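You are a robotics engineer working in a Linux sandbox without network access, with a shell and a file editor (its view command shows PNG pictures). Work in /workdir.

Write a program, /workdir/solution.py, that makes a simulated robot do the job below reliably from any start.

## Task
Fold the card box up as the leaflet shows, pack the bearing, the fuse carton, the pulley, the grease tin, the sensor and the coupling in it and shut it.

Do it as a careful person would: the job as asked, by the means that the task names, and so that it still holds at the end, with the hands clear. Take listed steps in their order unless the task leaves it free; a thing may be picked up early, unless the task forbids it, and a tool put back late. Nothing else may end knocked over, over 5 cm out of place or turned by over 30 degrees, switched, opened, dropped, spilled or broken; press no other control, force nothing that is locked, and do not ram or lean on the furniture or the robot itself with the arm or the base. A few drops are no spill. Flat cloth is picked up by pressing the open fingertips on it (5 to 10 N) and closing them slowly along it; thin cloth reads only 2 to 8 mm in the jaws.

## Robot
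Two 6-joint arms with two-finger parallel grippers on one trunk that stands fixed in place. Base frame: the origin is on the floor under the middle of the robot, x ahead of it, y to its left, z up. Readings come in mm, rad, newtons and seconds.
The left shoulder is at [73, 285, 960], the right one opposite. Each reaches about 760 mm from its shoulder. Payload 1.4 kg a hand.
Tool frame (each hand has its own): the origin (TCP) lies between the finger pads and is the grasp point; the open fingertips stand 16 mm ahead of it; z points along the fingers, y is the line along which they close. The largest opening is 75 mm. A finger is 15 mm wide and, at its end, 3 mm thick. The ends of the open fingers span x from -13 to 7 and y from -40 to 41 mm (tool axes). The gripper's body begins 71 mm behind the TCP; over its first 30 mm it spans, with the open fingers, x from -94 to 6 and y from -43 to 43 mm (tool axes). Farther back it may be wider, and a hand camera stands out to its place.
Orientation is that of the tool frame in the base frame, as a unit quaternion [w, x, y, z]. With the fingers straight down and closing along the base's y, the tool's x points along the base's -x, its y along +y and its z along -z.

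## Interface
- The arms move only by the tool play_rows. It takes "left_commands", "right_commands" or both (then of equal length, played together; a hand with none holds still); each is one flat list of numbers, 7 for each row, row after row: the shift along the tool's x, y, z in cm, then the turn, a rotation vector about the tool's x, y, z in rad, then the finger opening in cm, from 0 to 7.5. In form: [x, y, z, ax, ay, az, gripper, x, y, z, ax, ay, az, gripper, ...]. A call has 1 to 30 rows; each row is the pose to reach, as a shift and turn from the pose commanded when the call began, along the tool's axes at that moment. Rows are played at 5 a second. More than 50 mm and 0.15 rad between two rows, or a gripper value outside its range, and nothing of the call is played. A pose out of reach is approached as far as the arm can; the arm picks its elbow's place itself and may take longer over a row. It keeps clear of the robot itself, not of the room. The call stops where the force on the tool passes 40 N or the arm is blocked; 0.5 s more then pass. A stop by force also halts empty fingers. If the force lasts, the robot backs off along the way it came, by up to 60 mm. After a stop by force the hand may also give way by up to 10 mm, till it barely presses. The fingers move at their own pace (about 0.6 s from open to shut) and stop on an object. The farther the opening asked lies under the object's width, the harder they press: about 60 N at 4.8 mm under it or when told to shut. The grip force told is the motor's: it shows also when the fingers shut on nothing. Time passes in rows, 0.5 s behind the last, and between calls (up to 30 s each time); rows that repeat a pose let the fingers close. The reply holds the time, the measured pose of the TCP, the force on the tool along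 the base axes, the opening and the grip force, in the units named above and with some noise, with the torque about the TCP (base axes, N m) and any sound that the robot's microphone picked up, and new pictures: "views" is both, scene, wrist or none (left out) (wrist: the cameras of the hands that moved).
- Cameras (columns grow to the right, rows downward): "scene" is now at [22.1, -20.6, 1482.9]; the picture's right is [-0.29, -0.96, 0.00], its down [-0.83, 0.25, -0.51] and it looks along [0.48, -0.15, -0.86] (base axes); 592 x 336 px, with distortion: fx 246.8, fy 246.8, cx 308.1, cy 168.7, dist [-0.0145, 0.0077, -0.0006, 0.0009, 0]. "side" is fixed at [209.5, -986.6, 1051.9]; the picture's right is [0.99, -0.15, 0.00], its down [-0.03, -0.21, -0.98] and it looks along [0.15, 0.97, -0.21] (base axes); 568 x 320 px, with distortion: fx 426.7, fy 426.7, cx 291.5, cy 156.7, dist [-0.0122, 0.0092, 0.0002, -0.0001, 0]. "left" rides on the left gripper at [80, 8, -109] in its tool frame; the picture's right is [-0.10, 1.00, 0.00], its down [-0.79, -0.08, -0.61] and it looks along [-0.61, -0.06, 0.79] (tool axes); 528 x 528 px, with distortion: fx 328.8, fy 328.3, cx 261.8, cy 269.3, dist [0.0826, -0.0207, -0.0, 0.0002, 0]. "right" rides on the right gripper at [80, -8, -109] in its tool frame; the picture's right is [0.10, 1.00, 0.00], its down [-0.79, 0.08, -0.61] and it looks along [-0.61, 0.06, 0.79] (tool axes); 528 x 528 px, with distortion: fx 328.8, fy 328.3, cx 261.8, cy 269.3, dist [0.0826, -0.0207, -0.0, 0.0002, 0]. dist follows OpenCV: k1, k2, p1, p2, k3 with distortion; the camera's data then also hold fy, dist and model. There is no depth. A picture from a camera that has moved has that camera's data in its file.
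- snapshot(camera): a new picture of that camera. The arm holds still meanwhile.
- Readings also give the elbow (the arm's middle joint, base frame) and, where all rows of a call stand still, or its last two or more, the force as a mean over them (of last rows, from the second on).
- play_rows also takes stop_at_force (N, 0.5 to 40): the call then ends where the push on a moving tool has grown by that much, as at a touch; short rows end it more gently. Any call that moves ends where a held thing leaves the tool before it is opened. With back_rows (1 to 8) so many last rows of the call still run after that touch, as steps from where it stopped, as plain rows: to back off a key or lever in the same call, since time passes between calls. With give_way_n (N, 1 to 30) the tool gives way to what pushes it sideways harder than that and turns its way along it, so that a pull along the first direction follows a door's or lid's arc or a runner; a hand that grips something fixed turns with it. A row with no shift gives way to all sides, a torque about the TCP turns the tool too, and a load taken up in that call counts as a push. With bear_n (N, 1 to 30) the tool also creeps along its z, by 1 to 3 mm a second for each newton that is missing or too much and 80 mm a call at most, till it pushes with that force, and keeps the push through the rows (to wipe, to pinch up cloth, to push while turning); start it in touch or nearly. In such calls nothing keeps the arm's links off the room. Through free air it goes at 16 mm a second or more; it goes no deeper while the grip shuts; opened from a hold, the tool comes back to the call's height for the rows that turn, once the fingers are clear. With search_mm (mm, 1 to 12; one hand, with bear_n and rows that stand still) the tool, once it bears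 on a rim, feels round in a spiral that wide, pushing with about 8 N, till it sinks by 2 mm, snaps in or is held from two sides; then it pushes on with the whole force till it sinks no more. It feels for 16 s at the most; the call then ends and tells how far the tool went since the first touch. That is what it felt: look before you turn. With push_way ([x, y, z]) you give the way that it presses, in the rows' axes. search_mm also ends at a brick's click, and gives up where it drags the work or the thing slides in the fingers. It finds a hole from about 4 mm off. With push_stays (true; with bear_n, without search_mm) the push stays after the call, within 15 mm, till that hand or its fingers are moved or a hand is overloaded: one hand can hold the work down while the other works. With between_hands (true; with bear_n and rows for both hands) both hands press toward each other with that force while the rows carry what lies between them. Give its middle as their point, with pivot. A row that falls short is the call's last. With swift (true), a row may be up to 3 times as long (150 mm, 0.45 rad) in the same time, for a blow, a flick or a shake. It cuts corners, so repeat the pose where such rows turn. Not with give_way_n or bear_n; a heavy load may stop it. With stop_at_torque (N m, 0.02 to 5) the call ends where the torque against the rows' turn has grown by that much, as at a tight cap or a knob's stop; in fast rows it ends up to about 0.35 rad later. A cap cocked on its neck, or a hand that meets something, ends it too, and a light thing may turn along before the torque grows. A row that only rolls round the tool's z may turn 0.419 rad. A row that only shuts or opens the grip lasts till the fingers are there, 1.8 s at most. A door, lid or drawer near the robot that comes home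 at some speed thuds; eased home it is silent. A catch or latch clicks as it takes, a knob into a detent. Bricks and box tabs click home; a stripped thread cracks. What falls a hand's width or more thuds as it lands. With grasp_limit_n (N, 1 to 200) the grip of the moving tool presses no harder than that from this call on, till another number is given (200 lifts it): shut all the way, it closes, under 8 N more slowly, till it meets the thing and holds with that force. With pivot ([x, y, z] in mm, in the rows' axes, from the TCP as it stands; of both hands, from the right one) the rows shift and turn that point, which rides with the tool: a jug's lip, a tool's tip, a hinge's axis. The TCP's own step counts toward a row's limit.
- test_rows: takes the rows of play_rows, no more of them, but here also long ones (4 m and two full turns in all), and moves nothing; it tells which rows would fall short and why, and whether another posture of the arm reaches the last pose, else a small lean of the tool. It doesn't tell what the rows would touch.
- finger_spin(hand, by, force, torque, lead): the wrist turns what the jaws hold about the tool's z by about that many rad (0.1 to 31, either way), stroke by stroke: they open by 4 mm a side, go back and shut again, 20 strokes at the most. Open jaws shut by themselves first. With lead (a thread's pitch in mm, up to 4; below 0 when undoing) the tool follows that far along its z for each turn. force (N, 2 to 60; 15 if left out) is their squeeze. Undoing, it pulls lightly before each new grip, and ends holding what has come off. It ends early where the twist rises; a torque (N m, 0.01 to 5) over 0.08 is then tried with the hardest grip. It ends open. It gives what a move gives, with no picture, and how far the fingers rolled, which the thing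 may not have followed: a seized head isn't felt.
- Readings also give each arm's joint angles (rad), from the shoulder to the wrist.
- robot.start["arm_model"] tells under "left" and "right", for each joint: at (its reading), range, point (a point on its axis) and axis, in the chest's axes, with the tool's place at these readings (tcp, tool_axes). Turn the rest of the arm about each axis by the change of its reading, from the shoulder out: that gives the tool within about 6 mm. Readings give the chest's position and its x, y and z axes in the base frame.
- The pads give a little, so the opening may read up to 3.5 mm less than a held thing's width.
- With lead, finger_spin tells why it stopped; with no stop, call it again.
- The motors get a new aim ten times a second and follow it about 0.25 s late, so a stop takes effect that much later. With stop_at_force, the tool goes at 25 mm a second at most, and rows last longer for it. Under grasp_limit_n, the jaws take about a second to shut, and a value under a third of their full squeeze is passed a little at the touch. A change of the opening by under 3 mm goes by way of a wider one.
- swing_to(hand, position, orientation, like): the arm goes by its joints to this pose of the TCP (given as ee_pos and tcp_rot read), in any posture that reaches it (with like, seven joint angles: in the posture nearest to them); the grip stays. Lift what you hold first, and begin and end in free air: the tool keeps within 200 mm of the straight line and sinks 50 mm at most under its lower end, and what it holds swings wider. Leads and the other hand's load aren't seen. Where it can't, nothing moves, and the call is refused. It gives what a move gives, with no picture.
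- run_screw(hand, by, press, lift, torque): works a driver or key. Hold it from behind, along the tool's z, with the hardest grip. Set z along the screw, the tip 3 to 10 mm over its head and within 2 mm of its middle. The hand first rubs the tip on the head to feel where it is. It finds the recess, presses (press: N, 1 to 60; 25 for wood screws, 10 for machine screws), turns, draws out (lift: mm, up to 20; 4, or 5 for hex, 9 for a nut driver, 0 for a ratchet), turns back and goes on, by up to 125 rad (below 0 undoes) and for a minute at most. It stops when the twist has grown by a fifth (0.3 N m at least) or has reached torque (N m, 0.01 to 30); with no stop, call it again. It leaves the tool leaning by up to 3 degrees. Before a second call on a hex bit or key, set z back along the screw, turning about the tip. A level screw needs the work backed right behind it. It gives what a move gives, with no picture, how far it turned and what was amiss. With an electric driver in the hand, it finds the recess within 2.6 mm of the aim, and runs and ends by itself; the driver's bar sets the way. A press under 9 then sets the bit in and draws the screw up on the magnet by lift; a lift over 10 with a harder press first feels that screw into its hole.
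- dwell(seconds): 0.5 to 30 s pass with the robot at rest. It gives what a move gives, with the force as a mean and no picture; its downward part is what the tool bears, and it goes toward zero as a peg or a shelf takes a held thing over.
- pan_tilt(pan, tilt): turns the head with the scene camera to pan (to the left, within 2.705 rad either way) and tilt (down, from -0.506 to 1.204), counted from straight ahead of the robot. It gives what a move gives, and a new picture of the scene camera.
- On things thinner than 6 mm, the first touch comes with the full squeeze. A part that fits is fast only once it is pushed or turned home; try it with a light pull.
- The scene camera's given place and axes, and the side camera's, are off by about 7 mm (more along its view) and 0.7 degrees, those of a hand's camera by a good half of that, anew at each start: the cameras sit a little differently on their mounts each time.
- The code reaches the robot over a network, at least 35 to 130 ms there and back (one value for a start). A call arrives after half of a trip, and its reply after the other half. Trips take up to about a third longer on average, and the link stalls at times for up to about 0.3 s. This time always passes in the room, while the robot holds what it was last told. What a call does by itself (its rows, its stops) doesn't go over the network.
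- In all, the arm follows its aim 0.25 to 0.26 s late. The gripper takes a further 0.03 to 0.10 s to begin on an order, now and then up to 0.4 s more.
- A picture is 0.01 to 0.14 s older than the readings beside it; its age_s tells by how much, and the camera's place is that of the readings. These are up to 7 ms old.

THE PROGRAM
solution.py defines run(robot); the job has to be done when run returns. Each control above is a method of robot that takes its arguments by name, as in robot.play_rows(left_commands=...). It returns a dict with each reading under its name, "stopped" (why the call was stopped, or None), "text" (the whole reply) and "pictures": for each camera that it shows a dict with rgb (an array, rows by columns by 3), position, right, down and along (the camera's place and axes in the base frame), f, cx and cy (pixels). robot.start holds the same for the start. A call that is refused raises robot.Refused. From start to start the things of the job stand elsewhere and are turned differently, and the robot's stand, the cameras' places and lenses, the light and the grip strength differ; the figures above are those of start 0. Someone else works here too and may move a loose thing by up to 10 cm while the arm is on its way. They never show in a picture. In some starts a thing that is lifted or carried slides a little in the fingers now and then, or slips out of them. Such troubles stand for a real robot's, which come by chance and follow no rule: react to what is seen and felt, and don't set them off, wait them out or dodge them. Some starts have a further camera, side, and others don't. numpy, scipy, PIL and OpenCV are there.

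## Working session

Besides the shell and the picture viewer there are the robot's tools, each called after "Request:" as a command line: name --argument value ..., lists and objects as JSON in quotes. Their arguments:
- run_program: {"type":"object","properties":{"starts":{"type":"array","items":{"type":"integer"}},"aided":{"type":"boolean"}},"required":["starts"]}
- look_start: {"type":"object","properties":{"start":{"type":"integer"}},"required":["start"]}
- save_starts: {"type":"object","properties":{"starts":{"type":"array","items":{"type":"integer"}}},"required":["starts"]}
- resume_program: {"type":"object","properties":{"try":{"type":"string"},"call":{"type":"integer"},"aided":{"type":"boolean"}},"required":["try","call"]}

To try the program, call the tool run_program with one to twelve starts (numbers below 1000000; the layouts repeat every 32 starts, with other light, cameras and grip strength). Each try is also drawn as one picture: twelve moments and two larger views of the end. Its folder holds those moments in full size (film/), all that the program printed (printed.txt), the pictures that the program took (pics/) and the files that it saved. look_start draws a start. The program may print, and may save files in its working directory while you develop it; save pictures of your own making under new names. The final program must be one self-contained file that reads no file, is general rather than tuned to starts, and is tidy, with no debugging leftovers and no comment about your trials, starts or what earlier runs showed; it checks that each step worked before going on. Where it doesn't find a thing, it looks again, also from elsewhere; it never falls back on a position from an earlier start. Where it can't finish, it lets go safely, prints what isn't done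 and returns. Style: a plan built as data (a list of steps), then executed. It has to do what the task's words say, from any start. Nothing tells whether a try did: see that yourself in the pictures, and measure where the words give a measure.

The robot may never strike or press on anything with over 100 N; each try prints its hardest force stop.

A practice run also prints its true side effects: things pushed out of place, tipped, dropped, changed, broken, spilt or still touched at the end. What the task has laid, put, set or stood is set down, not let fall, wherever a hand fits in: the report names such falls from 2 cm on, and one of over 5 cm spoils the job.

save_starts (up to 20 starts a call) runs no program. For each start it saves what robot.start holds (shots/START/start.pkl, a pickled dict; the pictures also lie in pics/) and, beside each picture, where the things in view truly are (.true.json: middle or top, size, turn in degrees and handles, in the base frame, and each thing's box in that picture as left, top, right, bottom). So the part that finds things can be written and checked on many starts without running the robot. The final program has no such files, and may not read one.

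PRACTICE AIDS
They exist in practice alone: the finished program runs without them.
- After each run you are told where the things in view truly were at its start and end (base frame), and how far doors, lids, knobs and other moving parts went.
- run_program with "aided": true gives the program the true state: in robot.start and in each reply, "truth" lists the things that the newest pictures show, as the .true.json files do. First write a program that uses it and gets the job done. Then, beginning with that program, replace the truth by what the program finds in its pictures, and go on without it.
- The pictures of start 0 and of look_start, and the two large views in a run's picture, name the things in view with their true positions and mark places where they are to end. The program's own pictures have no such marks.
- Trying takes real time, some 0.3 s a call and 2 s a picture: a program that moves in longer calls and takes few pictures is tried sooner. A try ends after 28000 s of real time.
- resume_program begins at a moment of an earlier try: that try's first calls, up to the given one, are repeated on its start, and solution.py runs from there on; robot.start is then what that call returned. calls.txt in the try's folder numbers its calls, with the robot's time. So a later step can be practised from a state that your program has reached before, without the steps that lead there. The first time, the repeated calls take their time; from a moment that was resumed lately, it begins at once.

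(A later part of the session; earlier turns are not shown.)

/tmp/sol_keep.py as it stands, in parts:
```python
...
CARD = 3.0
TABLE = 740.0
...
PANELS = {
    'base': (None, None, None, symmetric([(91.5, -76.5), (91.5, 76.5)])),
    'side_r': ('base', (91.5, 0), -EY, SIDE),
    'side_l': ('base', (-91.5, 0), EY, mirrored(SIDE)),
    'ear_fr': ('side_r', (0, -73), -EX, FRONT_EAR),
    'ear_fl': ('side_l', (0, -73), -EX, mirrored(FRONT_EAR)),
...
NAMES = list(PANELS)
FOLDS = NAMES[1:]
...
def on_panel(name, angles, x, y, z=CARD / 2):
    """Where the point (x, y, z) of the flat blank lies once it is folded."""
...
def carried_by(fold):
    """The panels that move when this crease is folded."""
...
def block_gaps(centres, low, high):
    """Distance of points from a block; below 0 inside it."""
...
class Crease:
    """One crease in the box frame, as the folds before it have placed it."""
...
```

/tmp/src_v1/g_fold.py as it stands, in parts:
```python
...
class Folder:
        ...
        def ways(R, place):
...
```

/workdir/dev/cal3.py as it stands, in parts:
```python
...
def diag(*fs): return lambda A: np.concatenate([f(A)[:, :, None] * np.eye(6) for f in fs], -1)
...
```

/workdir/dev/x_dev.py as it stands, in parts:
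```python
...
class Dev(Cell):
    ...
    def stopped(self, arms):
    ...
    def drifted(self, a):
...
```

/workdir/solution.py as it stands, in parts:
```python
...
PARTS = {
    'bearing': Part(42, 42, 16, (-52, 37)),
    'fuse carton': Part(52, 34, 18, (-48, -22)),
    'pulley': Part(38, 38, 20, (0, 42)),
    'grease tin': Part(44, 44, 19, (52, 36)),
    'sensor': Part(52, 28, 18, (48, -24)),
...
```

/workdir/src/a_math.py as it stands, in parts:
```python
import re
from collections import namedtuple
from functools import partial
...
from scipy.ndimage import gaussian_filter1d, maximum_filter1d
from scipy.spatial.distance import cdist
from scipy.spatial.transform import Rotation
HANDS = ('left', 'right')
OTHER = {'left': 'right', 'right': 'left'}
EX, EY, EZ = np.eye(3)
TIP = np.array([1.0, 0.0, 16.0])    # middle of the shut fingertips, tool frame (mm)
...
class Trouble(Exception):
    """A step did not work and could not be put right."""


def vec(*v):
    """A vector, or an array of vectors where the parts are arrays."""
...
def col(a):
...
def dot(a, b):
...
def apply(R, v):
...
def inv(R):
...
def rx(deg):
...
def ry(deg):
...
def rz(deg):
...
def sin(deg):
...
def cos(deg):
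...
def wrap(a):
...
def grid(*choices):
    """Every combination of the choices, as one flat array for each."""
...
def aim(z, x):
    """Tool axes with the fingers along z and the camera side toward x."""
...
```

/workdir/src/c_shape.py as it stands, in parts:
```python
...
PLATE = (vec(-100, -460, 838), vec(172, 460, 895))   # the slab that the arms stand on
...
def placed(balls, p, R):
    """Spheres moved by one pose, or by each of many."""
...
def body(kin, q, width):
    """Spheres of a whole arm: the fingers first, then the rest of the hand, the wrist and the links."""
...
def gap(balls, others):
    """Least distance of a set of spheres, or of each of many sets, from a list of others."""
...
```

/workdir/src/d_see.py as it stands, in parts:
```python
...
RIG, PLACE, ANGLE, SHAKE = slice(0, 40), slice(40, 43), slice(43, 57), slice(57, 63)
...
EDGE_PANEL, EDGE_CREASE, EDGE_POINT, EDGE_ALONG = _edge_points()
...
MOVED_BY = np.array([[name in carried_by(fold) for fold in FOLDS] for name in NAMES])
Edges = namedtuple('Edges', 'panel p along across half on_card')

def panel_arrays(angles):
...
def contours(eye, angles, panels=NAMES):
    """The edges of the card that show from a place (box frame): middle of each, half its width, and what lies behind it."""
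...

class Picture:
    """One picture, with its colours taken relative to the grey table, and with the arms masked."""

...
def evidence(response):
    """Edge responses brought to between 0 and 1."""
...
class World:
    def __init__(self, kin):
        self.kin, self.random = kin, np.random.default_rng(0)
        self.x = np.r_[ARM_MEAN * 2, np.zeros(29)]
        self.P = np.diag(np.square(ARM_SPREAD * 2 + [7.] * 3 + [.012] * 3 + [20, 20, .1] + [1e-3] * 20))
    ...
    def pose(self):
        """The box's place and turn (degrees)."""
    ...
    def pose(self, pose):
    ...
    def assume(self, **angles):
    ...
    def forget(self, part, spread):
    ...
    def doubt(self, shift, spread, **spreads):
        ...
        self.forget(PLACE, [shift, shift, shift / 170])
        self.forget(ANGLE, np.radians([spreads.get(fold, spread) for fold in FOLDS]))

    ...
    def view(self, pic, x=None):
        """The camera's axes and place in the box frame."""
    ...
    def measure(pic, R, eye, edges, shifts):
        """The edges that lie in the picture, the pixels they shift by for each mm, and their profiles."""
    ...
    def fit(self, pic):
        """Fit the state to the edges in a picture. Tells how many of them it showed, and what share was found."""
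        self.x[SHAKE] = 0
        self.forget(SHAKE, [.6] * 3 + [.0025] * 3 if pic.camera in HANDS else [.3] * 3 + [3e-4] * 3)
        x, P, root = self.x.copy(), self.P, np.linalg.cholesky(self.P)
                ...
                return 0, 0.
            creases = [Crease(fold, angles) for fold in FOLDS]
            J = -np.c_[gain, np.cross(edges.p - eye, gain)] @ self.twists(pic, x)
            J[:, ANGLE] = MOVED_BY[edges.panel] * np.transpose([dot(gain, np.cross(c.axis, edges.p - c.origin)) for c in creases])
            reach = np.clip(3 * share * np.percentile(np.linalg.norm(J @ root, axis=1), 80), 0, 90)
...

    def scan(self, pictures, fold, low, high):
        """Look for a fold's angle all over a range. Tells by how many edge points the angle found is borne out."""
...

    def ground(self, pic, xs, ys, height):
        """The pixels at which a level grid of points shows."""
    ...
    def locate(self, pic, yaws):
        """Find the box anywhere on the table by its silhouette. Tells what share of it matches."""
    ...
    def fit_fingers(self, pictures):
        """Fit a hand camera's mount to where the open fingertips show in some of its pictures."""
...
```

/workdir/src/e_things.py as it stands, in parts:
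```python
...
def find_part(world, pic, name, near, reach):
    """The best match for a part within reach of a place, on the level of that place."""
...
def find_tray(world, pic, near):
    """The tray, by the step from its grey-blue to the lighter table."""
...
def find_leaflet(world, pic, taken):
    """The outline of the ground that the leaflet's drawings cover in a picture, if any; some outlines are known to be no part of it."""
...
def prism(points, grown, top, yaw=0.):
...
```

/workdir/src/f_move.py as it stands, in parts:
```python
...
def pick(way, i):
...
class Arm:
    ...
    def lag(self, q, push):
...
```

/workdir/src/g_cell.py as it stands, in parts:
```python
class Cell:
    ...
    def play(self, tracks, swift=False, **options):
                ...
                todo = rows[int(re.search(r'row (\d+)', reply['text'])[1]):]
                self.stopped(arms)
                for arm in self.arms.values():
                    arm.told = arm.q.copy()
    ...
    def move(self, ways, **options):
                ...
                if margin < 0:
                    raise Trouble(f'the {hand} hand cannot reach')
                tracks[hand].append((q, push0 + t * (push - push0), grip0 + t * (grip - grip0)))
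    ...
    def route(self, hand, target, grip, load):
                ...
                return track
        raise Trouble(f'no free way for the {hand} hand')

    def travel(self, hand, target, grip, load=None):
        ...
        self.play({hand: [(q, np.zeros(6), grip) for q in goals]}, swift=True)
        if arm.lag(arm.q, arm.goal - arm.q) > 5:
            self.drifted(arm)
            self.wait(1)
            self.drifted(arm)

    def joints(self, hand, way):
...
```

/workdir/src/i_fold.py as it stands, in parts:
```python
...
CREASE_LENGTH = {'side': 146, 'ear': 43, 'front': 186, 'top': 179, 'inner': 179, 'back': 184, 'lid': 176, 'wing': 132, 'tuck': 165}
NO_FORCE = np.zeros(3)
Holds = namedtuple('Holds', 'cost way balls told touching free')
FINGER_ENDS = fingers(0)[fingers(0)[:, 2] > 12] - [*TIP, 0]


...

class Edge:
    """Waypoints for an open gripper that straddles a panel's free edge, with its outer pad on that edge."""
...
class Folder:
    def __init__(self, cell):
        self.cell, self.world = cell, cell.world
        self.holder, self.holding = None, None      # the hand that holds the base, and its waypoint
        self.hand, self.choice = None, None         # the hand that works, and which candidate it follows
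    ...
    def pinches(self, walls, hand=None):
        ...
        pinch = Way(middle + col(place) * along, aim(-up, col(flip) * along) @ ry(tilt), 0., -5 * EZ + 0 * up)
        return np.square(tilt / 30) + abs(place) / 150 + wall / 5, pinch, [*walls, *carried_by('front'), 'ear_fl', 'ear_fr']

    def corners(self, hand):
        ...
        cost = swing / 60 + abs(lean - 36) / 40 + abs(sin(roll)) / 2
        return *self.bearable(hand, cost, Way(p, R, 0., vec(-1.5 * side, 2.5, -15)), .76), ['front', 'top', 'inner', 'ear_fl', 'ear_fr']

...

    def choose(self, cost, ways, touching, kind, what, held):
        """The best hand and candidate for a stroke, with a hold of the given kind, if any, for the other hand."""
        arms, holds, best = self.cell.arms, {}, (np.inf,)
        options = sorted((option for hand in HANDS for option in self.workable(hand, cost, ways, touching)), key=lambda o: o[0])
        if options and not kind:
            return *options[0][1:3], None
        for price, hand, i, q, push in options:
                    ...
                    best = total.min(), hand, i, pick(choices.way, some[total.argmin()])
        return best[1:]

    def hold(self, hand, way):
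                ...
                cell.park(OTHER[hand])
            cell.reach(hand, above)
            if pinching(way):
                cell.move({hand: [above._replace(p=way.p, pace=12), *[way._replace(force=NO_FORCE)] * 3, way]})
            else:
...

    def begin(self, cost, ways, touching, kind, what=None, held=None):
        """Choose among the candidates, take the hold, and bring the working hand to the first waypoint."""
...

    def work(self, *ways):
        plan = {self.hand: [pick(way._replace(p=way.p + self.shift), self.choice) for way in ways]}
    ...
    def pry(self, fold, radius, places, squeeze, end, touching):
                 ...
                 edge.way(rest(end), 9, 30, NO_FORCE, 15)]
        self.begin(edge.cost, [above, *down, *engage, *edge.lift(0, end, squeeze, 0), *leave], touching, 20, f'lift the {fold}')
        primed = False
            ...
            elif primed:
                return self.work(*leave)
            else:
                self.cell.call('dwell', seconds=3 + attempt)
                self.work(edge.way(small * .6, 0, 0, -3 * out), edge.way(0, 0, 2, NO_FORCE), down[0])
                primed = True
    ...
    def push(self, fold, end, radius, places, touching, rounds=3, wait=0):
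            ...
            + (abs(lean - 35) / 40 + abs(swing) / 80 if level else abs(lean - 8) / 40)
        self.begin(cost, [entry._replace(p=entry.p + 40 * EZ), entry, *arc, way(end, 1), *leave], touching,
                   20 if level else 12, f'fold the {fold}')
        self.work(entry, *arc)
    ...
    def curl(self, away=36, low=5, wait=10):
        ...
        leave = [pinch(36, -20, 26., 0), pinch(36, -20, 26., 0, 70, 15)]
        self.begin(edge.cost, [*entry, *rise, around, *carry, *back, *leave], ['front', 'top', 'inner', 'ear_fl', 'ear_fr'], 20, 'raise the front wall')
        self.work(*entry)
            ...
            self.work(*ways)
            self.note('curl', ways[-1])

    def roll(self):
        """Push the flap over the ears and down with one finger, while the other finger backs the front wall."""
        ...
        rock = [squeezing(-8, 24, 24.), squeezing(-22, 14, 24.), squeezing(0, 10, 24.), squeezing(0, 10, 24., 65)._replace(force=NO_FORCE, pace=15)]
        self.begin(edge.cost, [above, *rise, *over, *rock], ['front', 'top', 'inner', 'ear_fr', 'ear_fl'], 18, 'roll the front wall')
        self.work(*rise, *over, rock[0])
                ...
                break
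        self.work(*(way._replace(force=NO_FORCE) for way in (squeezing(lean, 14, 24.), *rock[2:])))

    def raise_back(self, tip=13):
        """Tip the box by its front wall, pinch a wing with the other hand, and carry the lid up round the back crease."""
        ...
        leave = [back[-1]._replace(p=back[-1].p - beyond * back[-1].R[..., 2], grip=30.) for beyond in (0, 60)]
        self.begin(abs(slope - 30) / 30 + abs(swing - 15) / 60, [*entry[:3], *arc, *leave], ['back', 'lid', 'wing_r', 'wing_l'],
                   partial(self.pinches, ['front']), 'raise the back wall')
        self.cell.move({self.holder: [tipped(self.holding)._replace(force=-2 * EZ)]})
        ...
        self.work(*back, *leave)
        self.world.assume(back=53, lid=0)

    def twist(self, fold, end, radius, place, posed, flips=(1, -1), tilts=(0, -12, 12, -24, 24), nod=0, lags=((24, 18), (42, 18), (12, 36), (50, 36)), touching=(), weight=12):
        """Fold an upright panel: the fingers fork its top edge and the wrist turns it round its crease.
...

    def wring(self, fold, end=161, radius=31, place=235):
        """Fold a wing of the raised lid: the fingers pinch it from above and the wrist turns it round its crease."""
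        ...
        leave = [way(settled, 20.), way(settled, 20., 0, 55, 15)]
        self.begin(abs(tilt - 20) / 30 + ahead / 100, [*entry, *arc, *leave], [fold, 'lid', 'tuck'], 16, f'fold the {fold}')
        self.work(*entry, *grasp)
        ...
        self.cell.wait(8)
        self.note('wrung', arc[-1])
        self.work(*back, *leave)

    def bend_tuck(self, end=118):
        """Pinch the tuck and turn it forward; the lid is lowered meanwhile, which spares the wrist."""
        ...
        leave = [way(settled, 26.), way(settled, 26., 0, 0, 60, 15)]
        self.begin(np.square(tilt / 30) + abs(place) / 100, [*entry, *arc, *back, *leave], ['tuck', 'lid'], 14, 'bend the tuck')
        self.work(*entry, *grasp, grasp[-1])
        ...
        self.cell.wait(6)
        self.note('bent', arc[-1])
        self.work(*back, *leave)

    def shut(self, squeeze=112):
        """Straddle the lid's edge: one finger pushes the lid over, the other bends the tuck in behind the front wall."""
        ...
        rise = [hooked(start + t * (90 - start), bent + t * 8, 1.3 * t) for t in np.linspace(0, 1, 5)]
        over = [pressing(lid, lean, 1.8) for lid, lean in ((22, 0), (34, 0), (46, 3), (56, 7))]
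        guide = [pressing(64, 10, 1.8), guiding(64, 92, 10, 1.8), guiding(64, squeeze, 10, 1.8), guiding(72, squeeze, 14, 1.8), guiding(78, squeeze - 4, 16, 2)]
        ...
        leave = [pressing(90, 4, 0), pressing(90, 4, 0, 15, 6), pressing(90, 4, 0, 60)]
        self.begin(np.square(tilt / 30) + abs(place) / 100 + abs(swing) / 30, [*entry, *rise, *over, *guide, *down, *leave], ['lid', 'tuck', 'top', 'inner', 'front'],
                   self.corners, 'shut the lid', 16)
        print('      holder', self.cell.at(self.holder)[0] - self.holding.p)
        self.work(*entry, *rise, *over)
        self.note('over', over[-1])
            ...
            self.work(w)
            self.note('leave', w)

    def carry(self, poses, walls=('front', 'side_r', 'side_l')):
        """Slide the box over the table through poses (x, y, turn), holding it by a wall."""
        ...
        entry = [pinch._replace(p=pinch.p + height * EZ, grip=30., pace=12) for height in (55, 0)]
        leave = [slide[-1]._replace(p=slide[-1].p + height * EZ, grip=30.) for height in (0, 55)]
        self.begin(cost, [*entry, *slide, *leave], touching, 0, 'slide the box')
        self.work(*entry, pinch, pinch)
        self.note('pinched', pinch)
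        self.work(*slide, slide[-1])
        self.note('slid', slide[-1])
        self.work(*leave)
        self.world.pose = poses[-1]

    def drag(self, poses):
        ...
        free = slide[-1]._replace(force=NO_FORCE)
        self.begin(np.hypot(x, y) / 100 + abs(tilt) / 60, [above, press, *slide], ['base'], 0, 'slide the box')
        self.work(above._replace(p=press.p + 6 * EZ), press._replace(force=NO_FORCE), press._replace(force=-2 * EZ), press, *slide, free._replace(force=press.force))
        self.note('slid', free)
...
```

```bash
cd /workdir; tail -12 /tmp/map_a.txt; python3 - <<'EOF'
p='/workdir/src/d_see.py'; s=open(p).read()
s=s.replace("""        self.kin, self.random = kin, np.random.default_rng(0)
""","""        self.kin, self.random, self.locked = kin, np.random.default_rng(0), []
""")
s=s.replace("np.radians([spreads.get(fold, spread) for fold in FOLDS])","np.radians([.02 if fold in self.locked else spreads.get(fold, spread) for fold in FOLDS])")
s=s.replace("""[.3] * 3 + [3e-4] * 3)""","""[1.5] * 3 + [3e-4] * 3)""")
s=s.replace("""            creases = [Crease(fold, angles) for fold in FOLDS]
""","")
s=s.replace("""MOVED_BY[edges.panel] * np.transpose([dot(gain, np.cross(c.axis, edges.p - c.origin)) for c in creases])""","fold_slopes(edges, gain, angles)")
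s=s.replace("""class Picture:
""",'''def fold_slopes(edges, gain, angles):
    """How the edges shift in a picture with each fold."""
    R, t = (part[PARENTS] for part in panel_arrays(angles))
    return MOVED_BY[edges.panel] * dot(gain[:, None], np.cross(apply(R, HINGE_AXIS), edges.p[:, None] - apply(R, HINGE_POINT) - t))


class Picture:
''')
s=s.replace("""Edges = namedtuple""","""PARENTS = [NAMES.index(PANELS[fold][0]) for fold in FOLDS]
HINGE_POINT, HINGE_AXIS = np.array([[(*PANELS[fold][1], CARD / 2), PANELS[fold][2]] for fold in FOLDS]).swapaxes(0, 1)
Edges = namedtuple""")
a=s.index("    def scan("); b=s.index("    def ground(")
s=s[:a]+'''    def support(self, pictures, angles, panels):
        """How far some pictures bear out the edges of some panels: for each edge point its panel, weight and evidence."""
        rows = []
        for pic in pictures:
            R, eye = self.view(pic)
            edges, gain, response, shown = self.measure(pic, R, eye, contours(eye, angles, panels), vec(-1, 0, 1) * (1.8 if pic.camera in HANDS else .5))
            rows.append([edges.panel, shown[:, 1] * np.clip(2 * np.linalg.norm(gain, axis=1), 0, 1), evidence(response.max(1))])
        return np.hstack(rows)

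    def misfits(self, pictures):
        """The folds whose panels should show in the pictures, but do not."""
        panel, weight, found = self.support(pictures, self.angles(), NAMES)
        return [fold for i, fold in enumerate(FOLDS, 1) if fold not in self.locked and ((found - .45) * weight)[panel == i].sum() < -1.5]

    def scan(self, pictures, fold):
        """Look for a fold's angle all over its range."""
        angles, scores = self.angles(), []
        choices = np.arange(-30 if fold[:3] in ('ear', 'win', 'tuc') else 0, 125, 2.5)
        for angle in choices:
            _, weight, found = self.support(pictures, {**angles, fold: angle}, carried_by(fold))
            scores.append((found - .45) @ weight)
        scores = gaussian_filter1d(np.array(scores), .7) - np.abs(choices - angles[fold]) / 15
        self.assume(**{fold: choices[scores.argmax()]})

'''+s[b:]
open(p,'w').write(s)
EOF
cat > src/h_look.py <<'EOF'


# ---------------------------------------------------------------------------------------------
# Looking
# ---------------------------------------------------------------------------------------------
CAMERA = vec(80, 0, -109)   # a hand camera's place, tool frame
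GAZE = 12.7                 # degrees from the fingers to the middle of the part of its picture that the hand leaves free


class Moved(Trouble):
    """Something is not where it was seen last."""


class Lookout:
    def __init__(self, cell):
        self.cell, self.world = cell, cell.world
        self.tray = None

    def picture(self, camera):
        """A picture taken with the camera at rest."""
        arm = self.cell.arms.get(camera)
        for _ in range(3):
            before = arm and arm.q
            data = self.cell.call('snapshot', camera=camera)['pictures'][camera]
            if not arm or arm.lag(before, arm.q - before) < 1:
                break
            self.cell.wait(.5)
        return Picture(camera, data, self.cell.arms)

    def viewpoints(self, hand, targets):
        """Places from which a hand's camera looks at one of some points (box frame): joint angles, camera place and tool axes."""
        cell, arm = self.cell, self.cell.arms[hand]
        which, azimuth, slope, roll = grid(range(len(targets)), range(0, 360, 30), (8, 28, 48), range(0, 360, 30))
        ray = -vec(cos(azimuth) * sin(slope), sin(azimuth) * sin(slope), cos(slope))
        R, eye = aim(ray, rz(roll) @ EX) @ ry(GAZE), np.array(targets)[which.astype(int)] - 275 * ray
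        q, margin = arm.joints(*cell.to_base(eye + R @ (TIP - CAMERA), R))
        good = self.world.random.permutation(np.flatnonzero(margin > .15))[:130]
        balls = arm.body(q[good], 75)
        good = good[np.min([cell.room(balls), cell.card_room(balls), gap(balls, cell.arms[OTHER[hand]].body()) - 15], 0) > 35]
        return q[good], eye[good], R[good]

    def insight(self, eye, R):
        """How the edges that a hand's camera would see shift with the box's place and folds."""
        angles = self.world.angles()
        edges = contours(eye, angles)
        x, y, z = ((edges.p - eye) @ R @ ry(-GAZE)).T
        gain = edges.across * col((abs(x) < .3 * z) * (abs(y) < .65 * z) * 200 / np.maximum(z, 200) / (1 + edges.on_card))
        return np.c_[gain[:, :2], np.cross(edges.p, gain)[:, 2], fold_slopes(edges, gain, angles)]

    def go_and_look(self, hand, choices):
        """A picture from the first of some joint angles that the hand can get to."""
        for q in choices[:4]:
            try:
                self.cell.travel(hand, q, 75.)
                return [self.picture(hand)]
            except NoWay:
                continue
        return []

    def inspect(self, hand, folds):
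        """A picture from where a hand's camera tells most about the box's place and some folds."""
        angles, state = self.world.angles(), slice(PLACE.start, ANGLE.stop)
        targets = [vec(0, 0, 25), *(on_panel(fold, angles, *np.mean(PANELS[fold][3], 0)) for fold in folds[:2])]
        q, eye, R = self.viewpoints(hand, targets)
        known, wanted = np.linalg.inv(self.world.P[state, state]), [0, 1, 2, *(3 + FOLDS.index(fold) for fold in 2 * list(folds))]
        doubts = [np.log(np.diag(np.linalg.inv(known + J.T @ J / 4))[wanted]).sum() for J in map(self.insight, eye[:50], R)]
        return self.go_and_look(hand, q[np.argsort(doubts + np.abs(q[:50] - self.cell.arms[hand].goal).max(1) / 2)])

    def find_box(self, pic):
        """Fit the box to a picture of the head camera, searching the table for it if need be."""
        world, x, P = self.world, self.world.x.copy(), self.world.P.copy()
        best = (*world.fit(pic), world.x, world.P)
        if best[0] < 60 or best[1] < .72:
            world.x, world.P = x, P
            world.locate(pic, np.arange(-180, 180, 4.))
            world.locate(pic, world.pose[2] + np.arange(-6, 7, 2.))
            world.forget(PLACE, [10, 10, .05])
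            best = max(best, (*world.fit(pic), world.x, world.P), key=lambda fit: fit[0] * (fit[1] - .4))
        count, share, world.x, world.P = best
        return count >= 60 and share > .55

    def overview(self):
        """A picture of the head camera, with the arms out of the way, to which the box has been fitted."""
        for _ in range(3):
            self.cell.park(*HANDS)
            scene = self.picture('scene')
            if self.find_box(scene):
                return scene
            self.cell.wait(3)
        raise Trouble('the box is not to be seen on the table')

    def take_stock(self, scene, names):
        """Find some parts, and the tray."""
        cell = self.cell
        for name in names:
            known = cell.lying.get(name)
            seen = known and find_part(self.world, scene, name, known.foot, 15)
            if not known or seen.score < .6:
                seen = find_part(self.world, scene, name, vec(450, -100, TABLE + TRAY_FLOOR), 520)
                seen = find_part(self.world, scene, name, seen.foot, 15)
                cell.lying.pop(name, None)
                if seen.score > .45:
                    cell.lying[name] = seen
        if self.tray or cell.lying:
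            tray = find_tray(self.world, scene, self.tray.foot if self.tray else np.median([seen.foot for seen in cell.lying.values()], 0))
            if tray.score > .5 or not self.tray:
                self.tray = tray
            cell.blocks['tray'] = prism(self.tray.foot + rim(*TRAY_SIZE) @ rz(self.tray.yaw).T, 2, TABLE + TRAY_RIM, self.tray.yaw)

    def get_bearings(self):
        """Find everything on the table, before anything is touched."""
        cell, world = self.cell, self.world
        cell.park(*HANDS)
        cell.call('pan_tilt', pan=0., tilt=1.05)
        world.pose = 400, 100, -90
        scene = self.overview()
        self.take_stock(scene, PARTS)
        known = [cell.to_base(EDGE_POINT, rz(0))[0]] + ([self.tray.foot + rim(*TRAY_SIZE) @ rz(self.tray.yaw).T] if self.tray else [])
        drawings = find_leaflet(world, scene, known)
        if len(drawings):
            cell.blocks['leaflet'] = prism(drawings, 30, TABLE + 275)

    def calibrate(self, count=9):
        """Learn each arm's true geometry from its views of the flat blank, in postures that differ as much as they can."""
        cell, world = self.cell, self.world
        for hand in HANDS:
            q, eye, R = map(np.concatenate, zip(*(self.viewpoints(hand, [vec(x, y, 0) for x in (-90, 90)]) for y in (-110, 20, 190))))
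            q = q[[np.abs(self.insight(*view)[:, :2]).sum() > 45 for view in zip(eye, R)]]
            stops = [q[np.abs(q - np.median(q, 0)).sum(1).argmin()]]
            while len(stops) < count:
                stops.append(q[cdist(q * [2, 2, 2, 1.5, 1.5, 1], np.array(stops) * [2, 2, 2, 1.5, 1.5, 1]).min(1).argmax()])
            pictures = []
            while stops:
                stops.sort(key=lambda stop: np.abs(stop - cell.arms[hand].goal).max())
                pictures += self.go_and_look(hand, [stops.pop(0)])
            cell.park(hand)
            world.fit_fingers(pictures)
            for pic in pictures:
                self.learn(pic)
        world.fit(self.picture('scene'))
        world.forget(RIG, np.full(RIG.stop, 1e-6))

    def learn(self, pic):
        """Fit a picture; if it does not fit, try again as though the box had been moved, or else leave it out."""
        world, x, P = self.world, self.world.x.copy(), self.world.P.copy()
        for shift in (0, 45):
            if shift:
                world.forget(PLACE, [shift, shift, .15])
            count, share = world.fit(pic)
            if count > 25 and share > .8:
                return True
            world.x, world.P = x.copy(), P.copy()
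        return False

    def survey(self, folds=()):
        """Measure the box's place and folds from the head and from both hands; some folds may have changed by much."""
        world = self.world
        doubt = lambda shift: world.doubt(shift, 2.5, **dict.fromkeys(folds, 7))
        doubt(10)
        pictures = [self.overview()]
        self.take_stock(pictures[0], [name for name in PARTS if name not in self.cell.packed])
        for fold in folds[:2]:
            world.scan(pictures, fold)
        doubt(4)
        for hand in HANDS:
            pictures += self.inspect(hand, folds)
            self.cell.park(hand)
            world.fit(pictures[-1])
        for suspects in (folds, ()):
            folds = [fold for fold in FOLDS if fold in (*suspects, *world.misfits(pictures))]
            for fold in folds:
                world.scan(pictures, fold)
            if folds:
                doubt(3)
                for pic in pictures[::-1]:
                    world.fit(pic)

    def glance(self, hand):
        """Check from a hand that hovers over the box that it is still in its place, and measure that place anew."""
        world, before = self.world, self.world.pose
        for camera in (hand, 'scene'):
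            x = world.x.copy()
            world.doubt(3, 1.5)
            count, share = world.fit(self.picture(camera))
            if count > 20 and share > .7 and (abs(world.pose - before) < (10, 10, 4)).all():
                return
            world.x = x
        if count > 20:
            raise Moved('the box is not where it was')
EOF
cat > /tmp/ed.py <<'EOF'
p='/workdir/src/a_math.py'; s=open(p).read()
s=s.replace('''    """A step did not work and could not be put right."""
''','''    """A step did not work."""


class NoWay(Trouble):
    """A motion was not begun, as no way was found for it."""
''').replace("from scipy.spatial.distance","from scipy.sparse import coo_matrix\nfrom scipy.sparse.csgraph import dijkstra\nfrom scipy.spatial.distance").replace("import namedtuple","import Counter, namedtuple")
open(p,'w').write(s)
p='/workdir/src/g_cell.py'; s=open(p).read()
s=s.replace("raise Trouble(f'no free way","raise NoWay(f'no free way").replace("raise Trouble(f'the {hand} hand cannot","raise NoWay(f'the {hand} hand cannot")
s=s.replace("""        if arm.lag(arm.q, arm.goal - arm.q) > 5:
            self.drifted(arm)
            self.wait(1)
            self.drifted(arm)
""","")
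s=s.replace("                self.stopped(arms)\n","")
s+='''
    def slides(self, turning):
        """For a lattice of box poses: how far the box must slide to each round the other things, and the pose before it."""
        x, y, yaw = self.world.pose
        axes = x + 15. * np.arange((290 - x) // 15, (545 - x) // 15), y + 15. * np.arange((-70 - y) // 15, (340 - y) // 15), yaw + np.arange(0, 360 if turning else 1, 7.5)
        poses, index = np.transpose(grid(*axes)), np.arange(np.prod([len(axis) for axis in axes])).reshape([len(axis) for axis in axes])
        R, t = panel_arrays(self.world.angles())
        points = (apply(R[EDGE_PANEL], EDGE_POINT) + t[EDGE_PANEL])[~EDGE_CREASE][::5]
        room = np.empty(len(poses))
        for some in index.reshape(-1, index.shape[2]).T:
            balls = placed(np.c_[points, 0 * points[:, 0]], vec(*poses[some, :2].T, TABLE), rz(poses[some[0], 2]))
            room[some] = np.minimum(self.things_room(balls), block_gaps(balls[..., :3], *PLATE).min(-1))
        start = np.abs(poses - (x, y, yaw)).sum(1).argmin()
        toll = np.where(room > min(6, room[start] - 1), 1 + np.square(np.maximum(30 - room, 0) / 8), np.inf)
        links = []
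        for step in product((-1, 0, 1), repeat=3):
            ahead = np.roll(index, step, (0, 1, 2)).ravel()
            some = np.flatnonzero((abs(poses[ahead, :2] - poses[:, :2]) < 16).all(1) & np.isfinite(toll[ahead]))
            if any(step) and (turning or not step[2]):
                links.append([15 * np.linalg.norm(step) * toll[ahead[some]], some, ahead[some]])
        lengths, *ends = np.hstack(links)
        return poses, room, *dijkstra(coo_matrix((lengths, np.int64(ends)), (len(poses),) * 2), indices=start, return_predecessors=True)
'''
open(p,'w').write(s)

p='/workdir/src/i_fold.py'; s=open(p).read()
s=s.replace("""    def __init__(self, cell):
        self.cell, self.world = cell, cell.world
        self.holder,""","""    def __init__(self, cell, lookout):
        self.cell, self.world, self.lookout = cell, cell.world, lookout
        self.homes = []                             # distances ahead and turns of the box that suit the present step
        self.holder,""")
s=s.replace("Holds = namedtuple(","Stroke = namedtuple('Stroke', 'cost ways touching hold held', defaults=(None, None))\nStroke.__doc__ = \"\"\"Candidates side by side, the panels they may touch, the other hand's kind of hold, and for how many waypoints it lasts.\"\"\"\nHolds = namedtuple(")
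s=s.replace('''    def choose(self, cost, ways, touching, kind, what, held):
        """The best hand and candidate for a stroke, with a hold of the given kind, if any, for the other hand."""
        arms, holds, best = self.cell.arms, {}, (np.inf,)
''','''    def choose(self, stroke):
        """The price, hand and candidate with which a stroke is best made, and the other hand's hold if it needs one."""
        (cost, ways, touching, kind, held), arms, holds, best = stroke, self.cell.arms, {}, (np.inf,)
''')
s=s.replace("return *options[0][1:3], None","return *options[0][:3], None").replace("        return best[1:]\n","        return best\n")
s=s.replace("""            cell.reach(hand, above)
""","""            cell.reach(hand, above)
            self.lookout.glance(hand)
""")
a=s.index("    def begin("); b=s.index("    def work(")
s=s[:a]+'''    def on_base(self, weight):
        return partial(self.presses, weight)

    def begin(self, *strokes):
        """Make ready for the first of some strokes that can be made, sliding the box elsewhere if need be; tells which one."""
        def judge():
            for i, stroke in enumerate(strokes):
                best = self.choose(stroke)
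                if np.isfinite(best[0]):
                    return best[0] + i / 3, i, *best[1:]
            return np.inf,

        _, i, hand, choice, hold = self.station(judge)
        self.engage(hand, choice, hold, strokes[i].ways[0])
        return i

    def engage(self, hand, choice, hold, first):
        """Take the hold, and bring the working hand to its first waypoint."""
        self.hand, self.choice, self.shift = hand, choice, np.zeros(3)
        if hold:
            self.hold(OTHER[hand], hold)
        else:
            self.let_go()
            self.cell.park(OTHER[hand])
        self.cell.reach(hand, pick(first, choice))
        self.lookout.glance(hand)

    def station(self, judge, fair=2.6):
        """What a judge makes of a step where the box lies. If it goes much better elsewhere, the box is slid there instead."""
        world, here, verdict = self.world, self.world.pose, judge()
        if verdict[0] < fair or not self.homes:
            return verdict
        walls = [wall for wall in ('front', 'side_r', 'side_l') if world.angles()[wall] > 70]
        poses, room, distance, before = self.cell.slides(bool(walls))
        off = np.min([np.hypot((poses[:, 0] - x) / 25, np.degrees(wrap(np.radians(poses[:, 2] - yaw))) / 10 * bool(walls)) for x, yaw in self.homes], 0)
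        prices = off / 2 + distance / 600 + abs(poses[:, 1] - 90) / 250 + np.maximum(35 - room, 0) / 20
        best, found = (verdict[0] - .8, None), 0
        for _ in range(40):
            i = prices.argmin()
            if not np.isfinite(prices[i]) or found == 4:
                break
            world.pose = poses[i]
            price = judge()[0]
            best, found = min(best, (price + prices[i] / 3, i), key=lambda option: option[0]), found + np.isfinite(price) * (1 + (price < fair))
            prices[(abs(poses - poses[i]) < (20, 35, 10)).all(1)] = np.inf
        world.pose = here
        if best[1] is None:
            if np.isfinite(verdict[0]):
                return verdict
            raise Trouble('there is no place for the box where the arms can do it')
        path = [best[1]]
        while before[path[0]] >= 0:
            path.insert(0, before[path[0]])
        path = np.vstack([here, poses[path[1:] or path]])
        path[:, 2] = np.unwrap(path[:, 2], period=360)
        path[1:-1] = (path[:-2] + path[1:-1] + path[2:]) / 3
        self.carry(path[1:], walls) if walls else self.drag(path[1:])
        raise Slid('the box had to be slid to a better place')

'''+s[b:]
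s=s.replace("class Edge:",'''class Slid(Trouble):
    """The box was slid in place of a step, which is to be begun anew."""


class Edge:''')
s=s.replace("self.begin(edge.cost, [above, *down, *engage, *edge.lift(0, end, squeeze, 0), *leave], touching, 20, f'lift the {fold}')","self.begin(Stroke(edge.cost, [above, *down, *engage, *edge.lift(0, end, squeeze, 0), *leave], touching, self.on_base(20)))")
s=s.replace("                return self.work(*leave)\n","                self.world.assume(**{fold: rest(end) * 49 / radius * 1.3})\n                return self.work(*leave)\n")
s=s.replace("""self.begin(cost, [entry._replace(p=entry.p + 40 * EZ), entry, *arc, way(end, 1), *leave], touching,
                   20 if level else 12, f'fold the {fold}')""","""self.begin(Stroke(cost, [entry._replace(p=entry.p + 40 * EZ), entry, *arc, way(end, 1), *leave], touching, self.on_base(20)))""")
s=s.replace("""        self.work(*leave)

    def settle""","""        self.work(*leave)
        self.world.assume(**{fold: .59 * end})

    def settle""")
s=s.replace("self.begin(edge.cost, [*entry, *rise, around, *carry, *back, *leave], ['front', 'top', 'inner', 'ear_fl', 'ear_fr'], 20, 'raise the front wall')","self.begin(Stroke(edge.cost, [*entry, *rise, around, *carry, *back, *leave], FRONT, self.on_base(20)))")
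s=s.replace("""            self.note('curl', ways[-1])
""","""            self.note('curl', ways[-1])
        self.world.assume(front=44, top=52, inner=0)
""")
s=s.replace("self.begin(edge.cost, [above, *rise, *over, *rock], ['front', 'top', 'inner', 'ear_fr', 'ear_fl'], 18, 'roll the front wall')","self.begin(Stroke(edge.cost, [above, *rise, *over, *rock], FRONT, self.on_base(18)))")
s=s.replace("""for way in (squeezing(lean, 14, 24.), *rock[2:])))
""","""for way in (squeezing(lean, 14, 24.), *rock[2:])))
        self.world.assume(**ROLLED if 'click' in self.cell.heard else dict(front=55, top=70, inner=30))
""")
s=s.replace("NO_FORCE = np.zeros(3)\n","NO_FORCE = np.zeros(3)\nFRONT = ['front', 'top', 'inner', 'ear_fl', 'ear_fr']\nROLLED = dict(side_r=90, side_l=90, ear_fr=90, ear_fl=90, front=90, top=84, inner=96)\n")
s=s.replace("[*walls, *carried_by('front'), 'ear_fl', 'ear_fr']","[*walls, *FRONT]").replace(".76), ['front', 'top', 'inner', 'ear_fl', 'ear_fr']",".76), FRONT")
s=s.replace("""self.begin(abs(slope - 30) / 30 + abs(swing - 15) / 60, [*entry[:3], *arc, *leave], ['back', 'lid', 'wing_r', 'wing_l'],
                   partial(self.pinches, ['front']), 'raise the back wall')""","""self.begin(Stroke(abs(slope - 30) / 30 + abs(swing - 15) / 60, [*entry[:3], *arc, *leave], carried_by('back'), partial(self.pinches, ['front'])))""")
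s=s.replace("self.world.assume(back=53, lid=0)","self.world.assume(back=40, lid=0)")
a=s.index("    def twist("); b=s.index("    def wring(")
s=s[:a]+'''    def twist(self, ear, end=148, radius=36):
        """Fold an ear: the fingers fork its top edge and the wrist turns it round its crease.

        The wrist cannot roll all the way with the ear; for the rest the fork is opened wider."""
        angles, side = self.world.angles(), PANELS[ear][0]
        start, settled, place = angles[ear], .59 * end, 121 if side == 'side_r' else -121
        flip, tilt, lean = grid((1, -1), (0, -12, 12, -24, 24), (0, -7, 7))

        def layout(first, lag):
            def way(angle, play=1.5, lift=0., wall=88., push=0., pace=12.):
                crease, facing = Crease(ear, {**angles, side: wall}), np.clip(angle, first, end - lag)
                up = crease.along * np.sign(crease.along[2])
                R = aim(-up, col(flip) * crease.way(facing)) @ rx(lean) @ ry(tilt)
                return Way(crease.at(angle, radius, place) + lift * up, R, CARD + play + 26 * abs(sin(facing - angle)),
                           push * crease.way(angle + 90), {side: wall, ear: angle}, pace)

            entry = [way(start, 26, 50, angles[side], pace=15), way(start, 26, 0, angles[side])]
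            arc = [way(a, push=moment(ear) / radius) for a in ((first + max(start, 0)) / 2, *np.linspace(max(first, start), end - lag, 6), end)]
            back = [way(a) for a in np.linspace(end - 18, settled, 3)]
            return entry + arc, back, [way(settled, 16), way(settled, 16, 50, pace=15)]

        layouts = [layout(*lags) for lags in ((24, 18), (42, 18), (12, 36), (50, 36))]
        arc, back, leave = layouts[self.begin(*(Stroke(np.square(tilt / 30) + abs(lean) / 14, arc + leave, [ear], self.on_base(12)) for arc, _, leave in layouts))]
        self.work(*arc)
        self.cell.wait(8)
        self.note('twisted', arc[-1])
        self.work(*back, *leave)
        self.world.assume(**{ear: settled})

'''+s[b:]
s=s.replace("self.begin(abs(tilt - 20) / 30 + ahead / 100, [*entry, *arc, *leave], [fold, 'lid', 'tuck'], 16, f'fold the {fold}')","self.begin(Stroke(abs(tilt - 20) / 30 + ahead / 100, [*entry, *arc, *leave], [fold, 'lid', 'tuck'], self.on_base(16)))")
s=s.replace("""        self.note('wrung', arc[-1])
        self.work(*back, *leave)
""","""        self.note('wrung', arc[-1])
        self.work(*back, *leave)
        self.world.assume(**{fold: settled})
""")
s=s.replace("self.begin(np.square(tilt / 30) + abs(place) / 100, [*entry, *arc, *back, *leave], ['tuck', 'lid'], 14, 'bend the tuck')","self.begin(Stroke(np.square(tilt / 30) + abs(place) / 100, [*entry, *arc, *back, *leave], ['tuck', 'lid'], self.on_base(14)))")
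s=s.replace("""        self.note('bent', arc[-1])
        self.work(*back, *leave)
""","""        self.note('bent', arc[-1])
        self.work(*back, *leave)
        self.world.assume(tuck=settled)
""")
s=s.replace("""        self.begin(np.square(tilt / 30) + abs(place) / 100 + abs(swing) / 30, [*entry, *rise, *over, *guide, *down, *leave], ['lid', 'tuck', 'top', 'inner', 'front'],
                   self.corners, 'shut the lid', 16)
        print('      holder', self.cell.at(self.holder)[0] - self.holding.p)
""","""        held = [*entry, *rise, *over, *guide]
        self.begin(Stroke(np.square(tilt / 30) + abs(place) / 100 + abs(swing) / 30, [*held, *down, *leave], ['lid', 'tuck', *FRONT], self.corners, len(held)))
""").replace("            print('      holder', self.cell.at(self.holder)[0] - self.holding.p)\n","")
s=s.replace("for lid, lean in ((22, 0), (34, 0), (46, 3), (56, 7))]","for lid, lean in ((22, 0), (34, 0), (46, 3), (56, 7)) if lid > min(bent + 8, 50)]")
s=s.replace("""            self.note('leave', w)
""","""            self.note('leave', w)
        self.world.assume(back=88, lid=91, tuck=88, wing_r=90, wing_l=90, ear_br=90, ear_bl=90)
""")
s=s.replace("def carry(self, poses, walls=('front', 'side_r', 'side_l')):","def carry(self, poses, walls):")
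s=s.replace("""        leave = [slide[-1]._replace(p=slide[-1].p + height * EZ, grip=30.) for height in (0, 55)]
        self.begin(cost, [*entry, *slide, *leave], touching, 0, 'slide the box')
        self.work(*entry, pinch, pinch)
        self.note('pinched', pinch)
        self.work(*slide, slide[-1])
        self.note('slid', slide[-1])
        self.work(*leave)
        self.world.pose = poses[-1]
""","""        for count in range(len(slide), 0, -max(len(slide) // 5, 1)):
            leave = [slide[count - 1]._replace(p=slide[count - 1].p + height * EZ, grip=30.) for height in (0, 55)]
            price, *chosen = self.choose(Stroke(cost, [*entry, *slide[:count], *leave], touching))
            if np.isfinite(price):
                break
        else:
            raise Trouble('no hand can slide the box')
        self.engage(*chosen, entry[0])
        self.work(*entry, pinch, pinch)
        self.note('pinched', pinch)
        self.work(*slide[:count], slide[count - 1])
        self.note('slid', slide[count - 1])
        self.work(*leave)
        self.world.pose = poses[count - 1]
""")
s=s.replace("""        self.begin(np.hypot(x, y) / 100 + abs(tilt) / 60, [above, press, *slide], ['base'], 0, 'slide the box')
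""","""        price, *chosen = self.choose(Stroke(np.hypot(x, y) / 100 + abs(tilt) / 60, [above, press, *slide], ['base']))
        if not np.isfinite(price):
            raise Trouble('no hand can slide the blank')
        self.engage(*chosen, above)
""")
open(p,'w').write(s)
EOF
python3 /tmp/ed.py; grep -n "self.begin" src/i_fold.py | cut -c1-120
```

```text
  460: L0 L1 R1 | L0 L1 R1 | R9 R9 R4
  36s
curl yaw [-110, -90, -70] blocks: y (60, 140, 220)
  400: L2  . R2 | L2  . R2 |  .  .  .
  430: L2 L2 L2 | L2 R2 L2 |  . R2  .
  460: L2 L2 L2 | L2 R2  . |  .  .  .
  43s
roll yaw [-110, -90, -70] blocks: y (60, 140, 220)
  400:  .  .  . |  .  .  . |  .  .  .
  430: L0 L2 R2 | L0 L1 R2 |  . R2  .
  460: L0 L2 R2 | L0 L2  . |  .  .  .
  48s
308:        self.begin(Stroke(edge.cost, [above, *down, *engage, *edge.lift(0, end, squeeze, 0), *leave], touching, self
375:        self.begin(Stroke(cost, [entry._replace(p=entry.p + 40 * EZ), entry, *arc, way(end, 1), *leave], touching, s
411:        self.begin(Stroke(edge.cost, [*entry, *rise, around, *carry, *back, *leave], FRONT, self.on_base(20)))
460:        self.begin(Stroke(edge.cost, [above, *rise, *over, *rock], FRONT, self.on_base(18)))
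491:        self.begin(Stroke(abs(slope - 30) / 30 + abs(swing - 15) / 60, [*entry[:3], *arc, *leave], carried_by('back'
525:        arc, back, leave = layouts[self.begin(*(Stroke(np.square(tilt / 30) + abs(lean) / 14, arc + leave, [ear], se
549:        self.begin(Stroke(abs(tilt - 20) / 30 + ahead / 100, [*entry, *arc, *leave], [fold, 'lid', 'tuck'], self.on_
579:        self.begin(Stroke(np.square(tilt / 30) + abs(place) / 100, [*entry, *arc, *back, *leave], ['tuck', 'lid'], s
627:        self.begin(Stroke(np.square(tilt / 30) + abs(place) / 100 + abs(swing) / 30, [*held, *down, *leave], ['lid',
```

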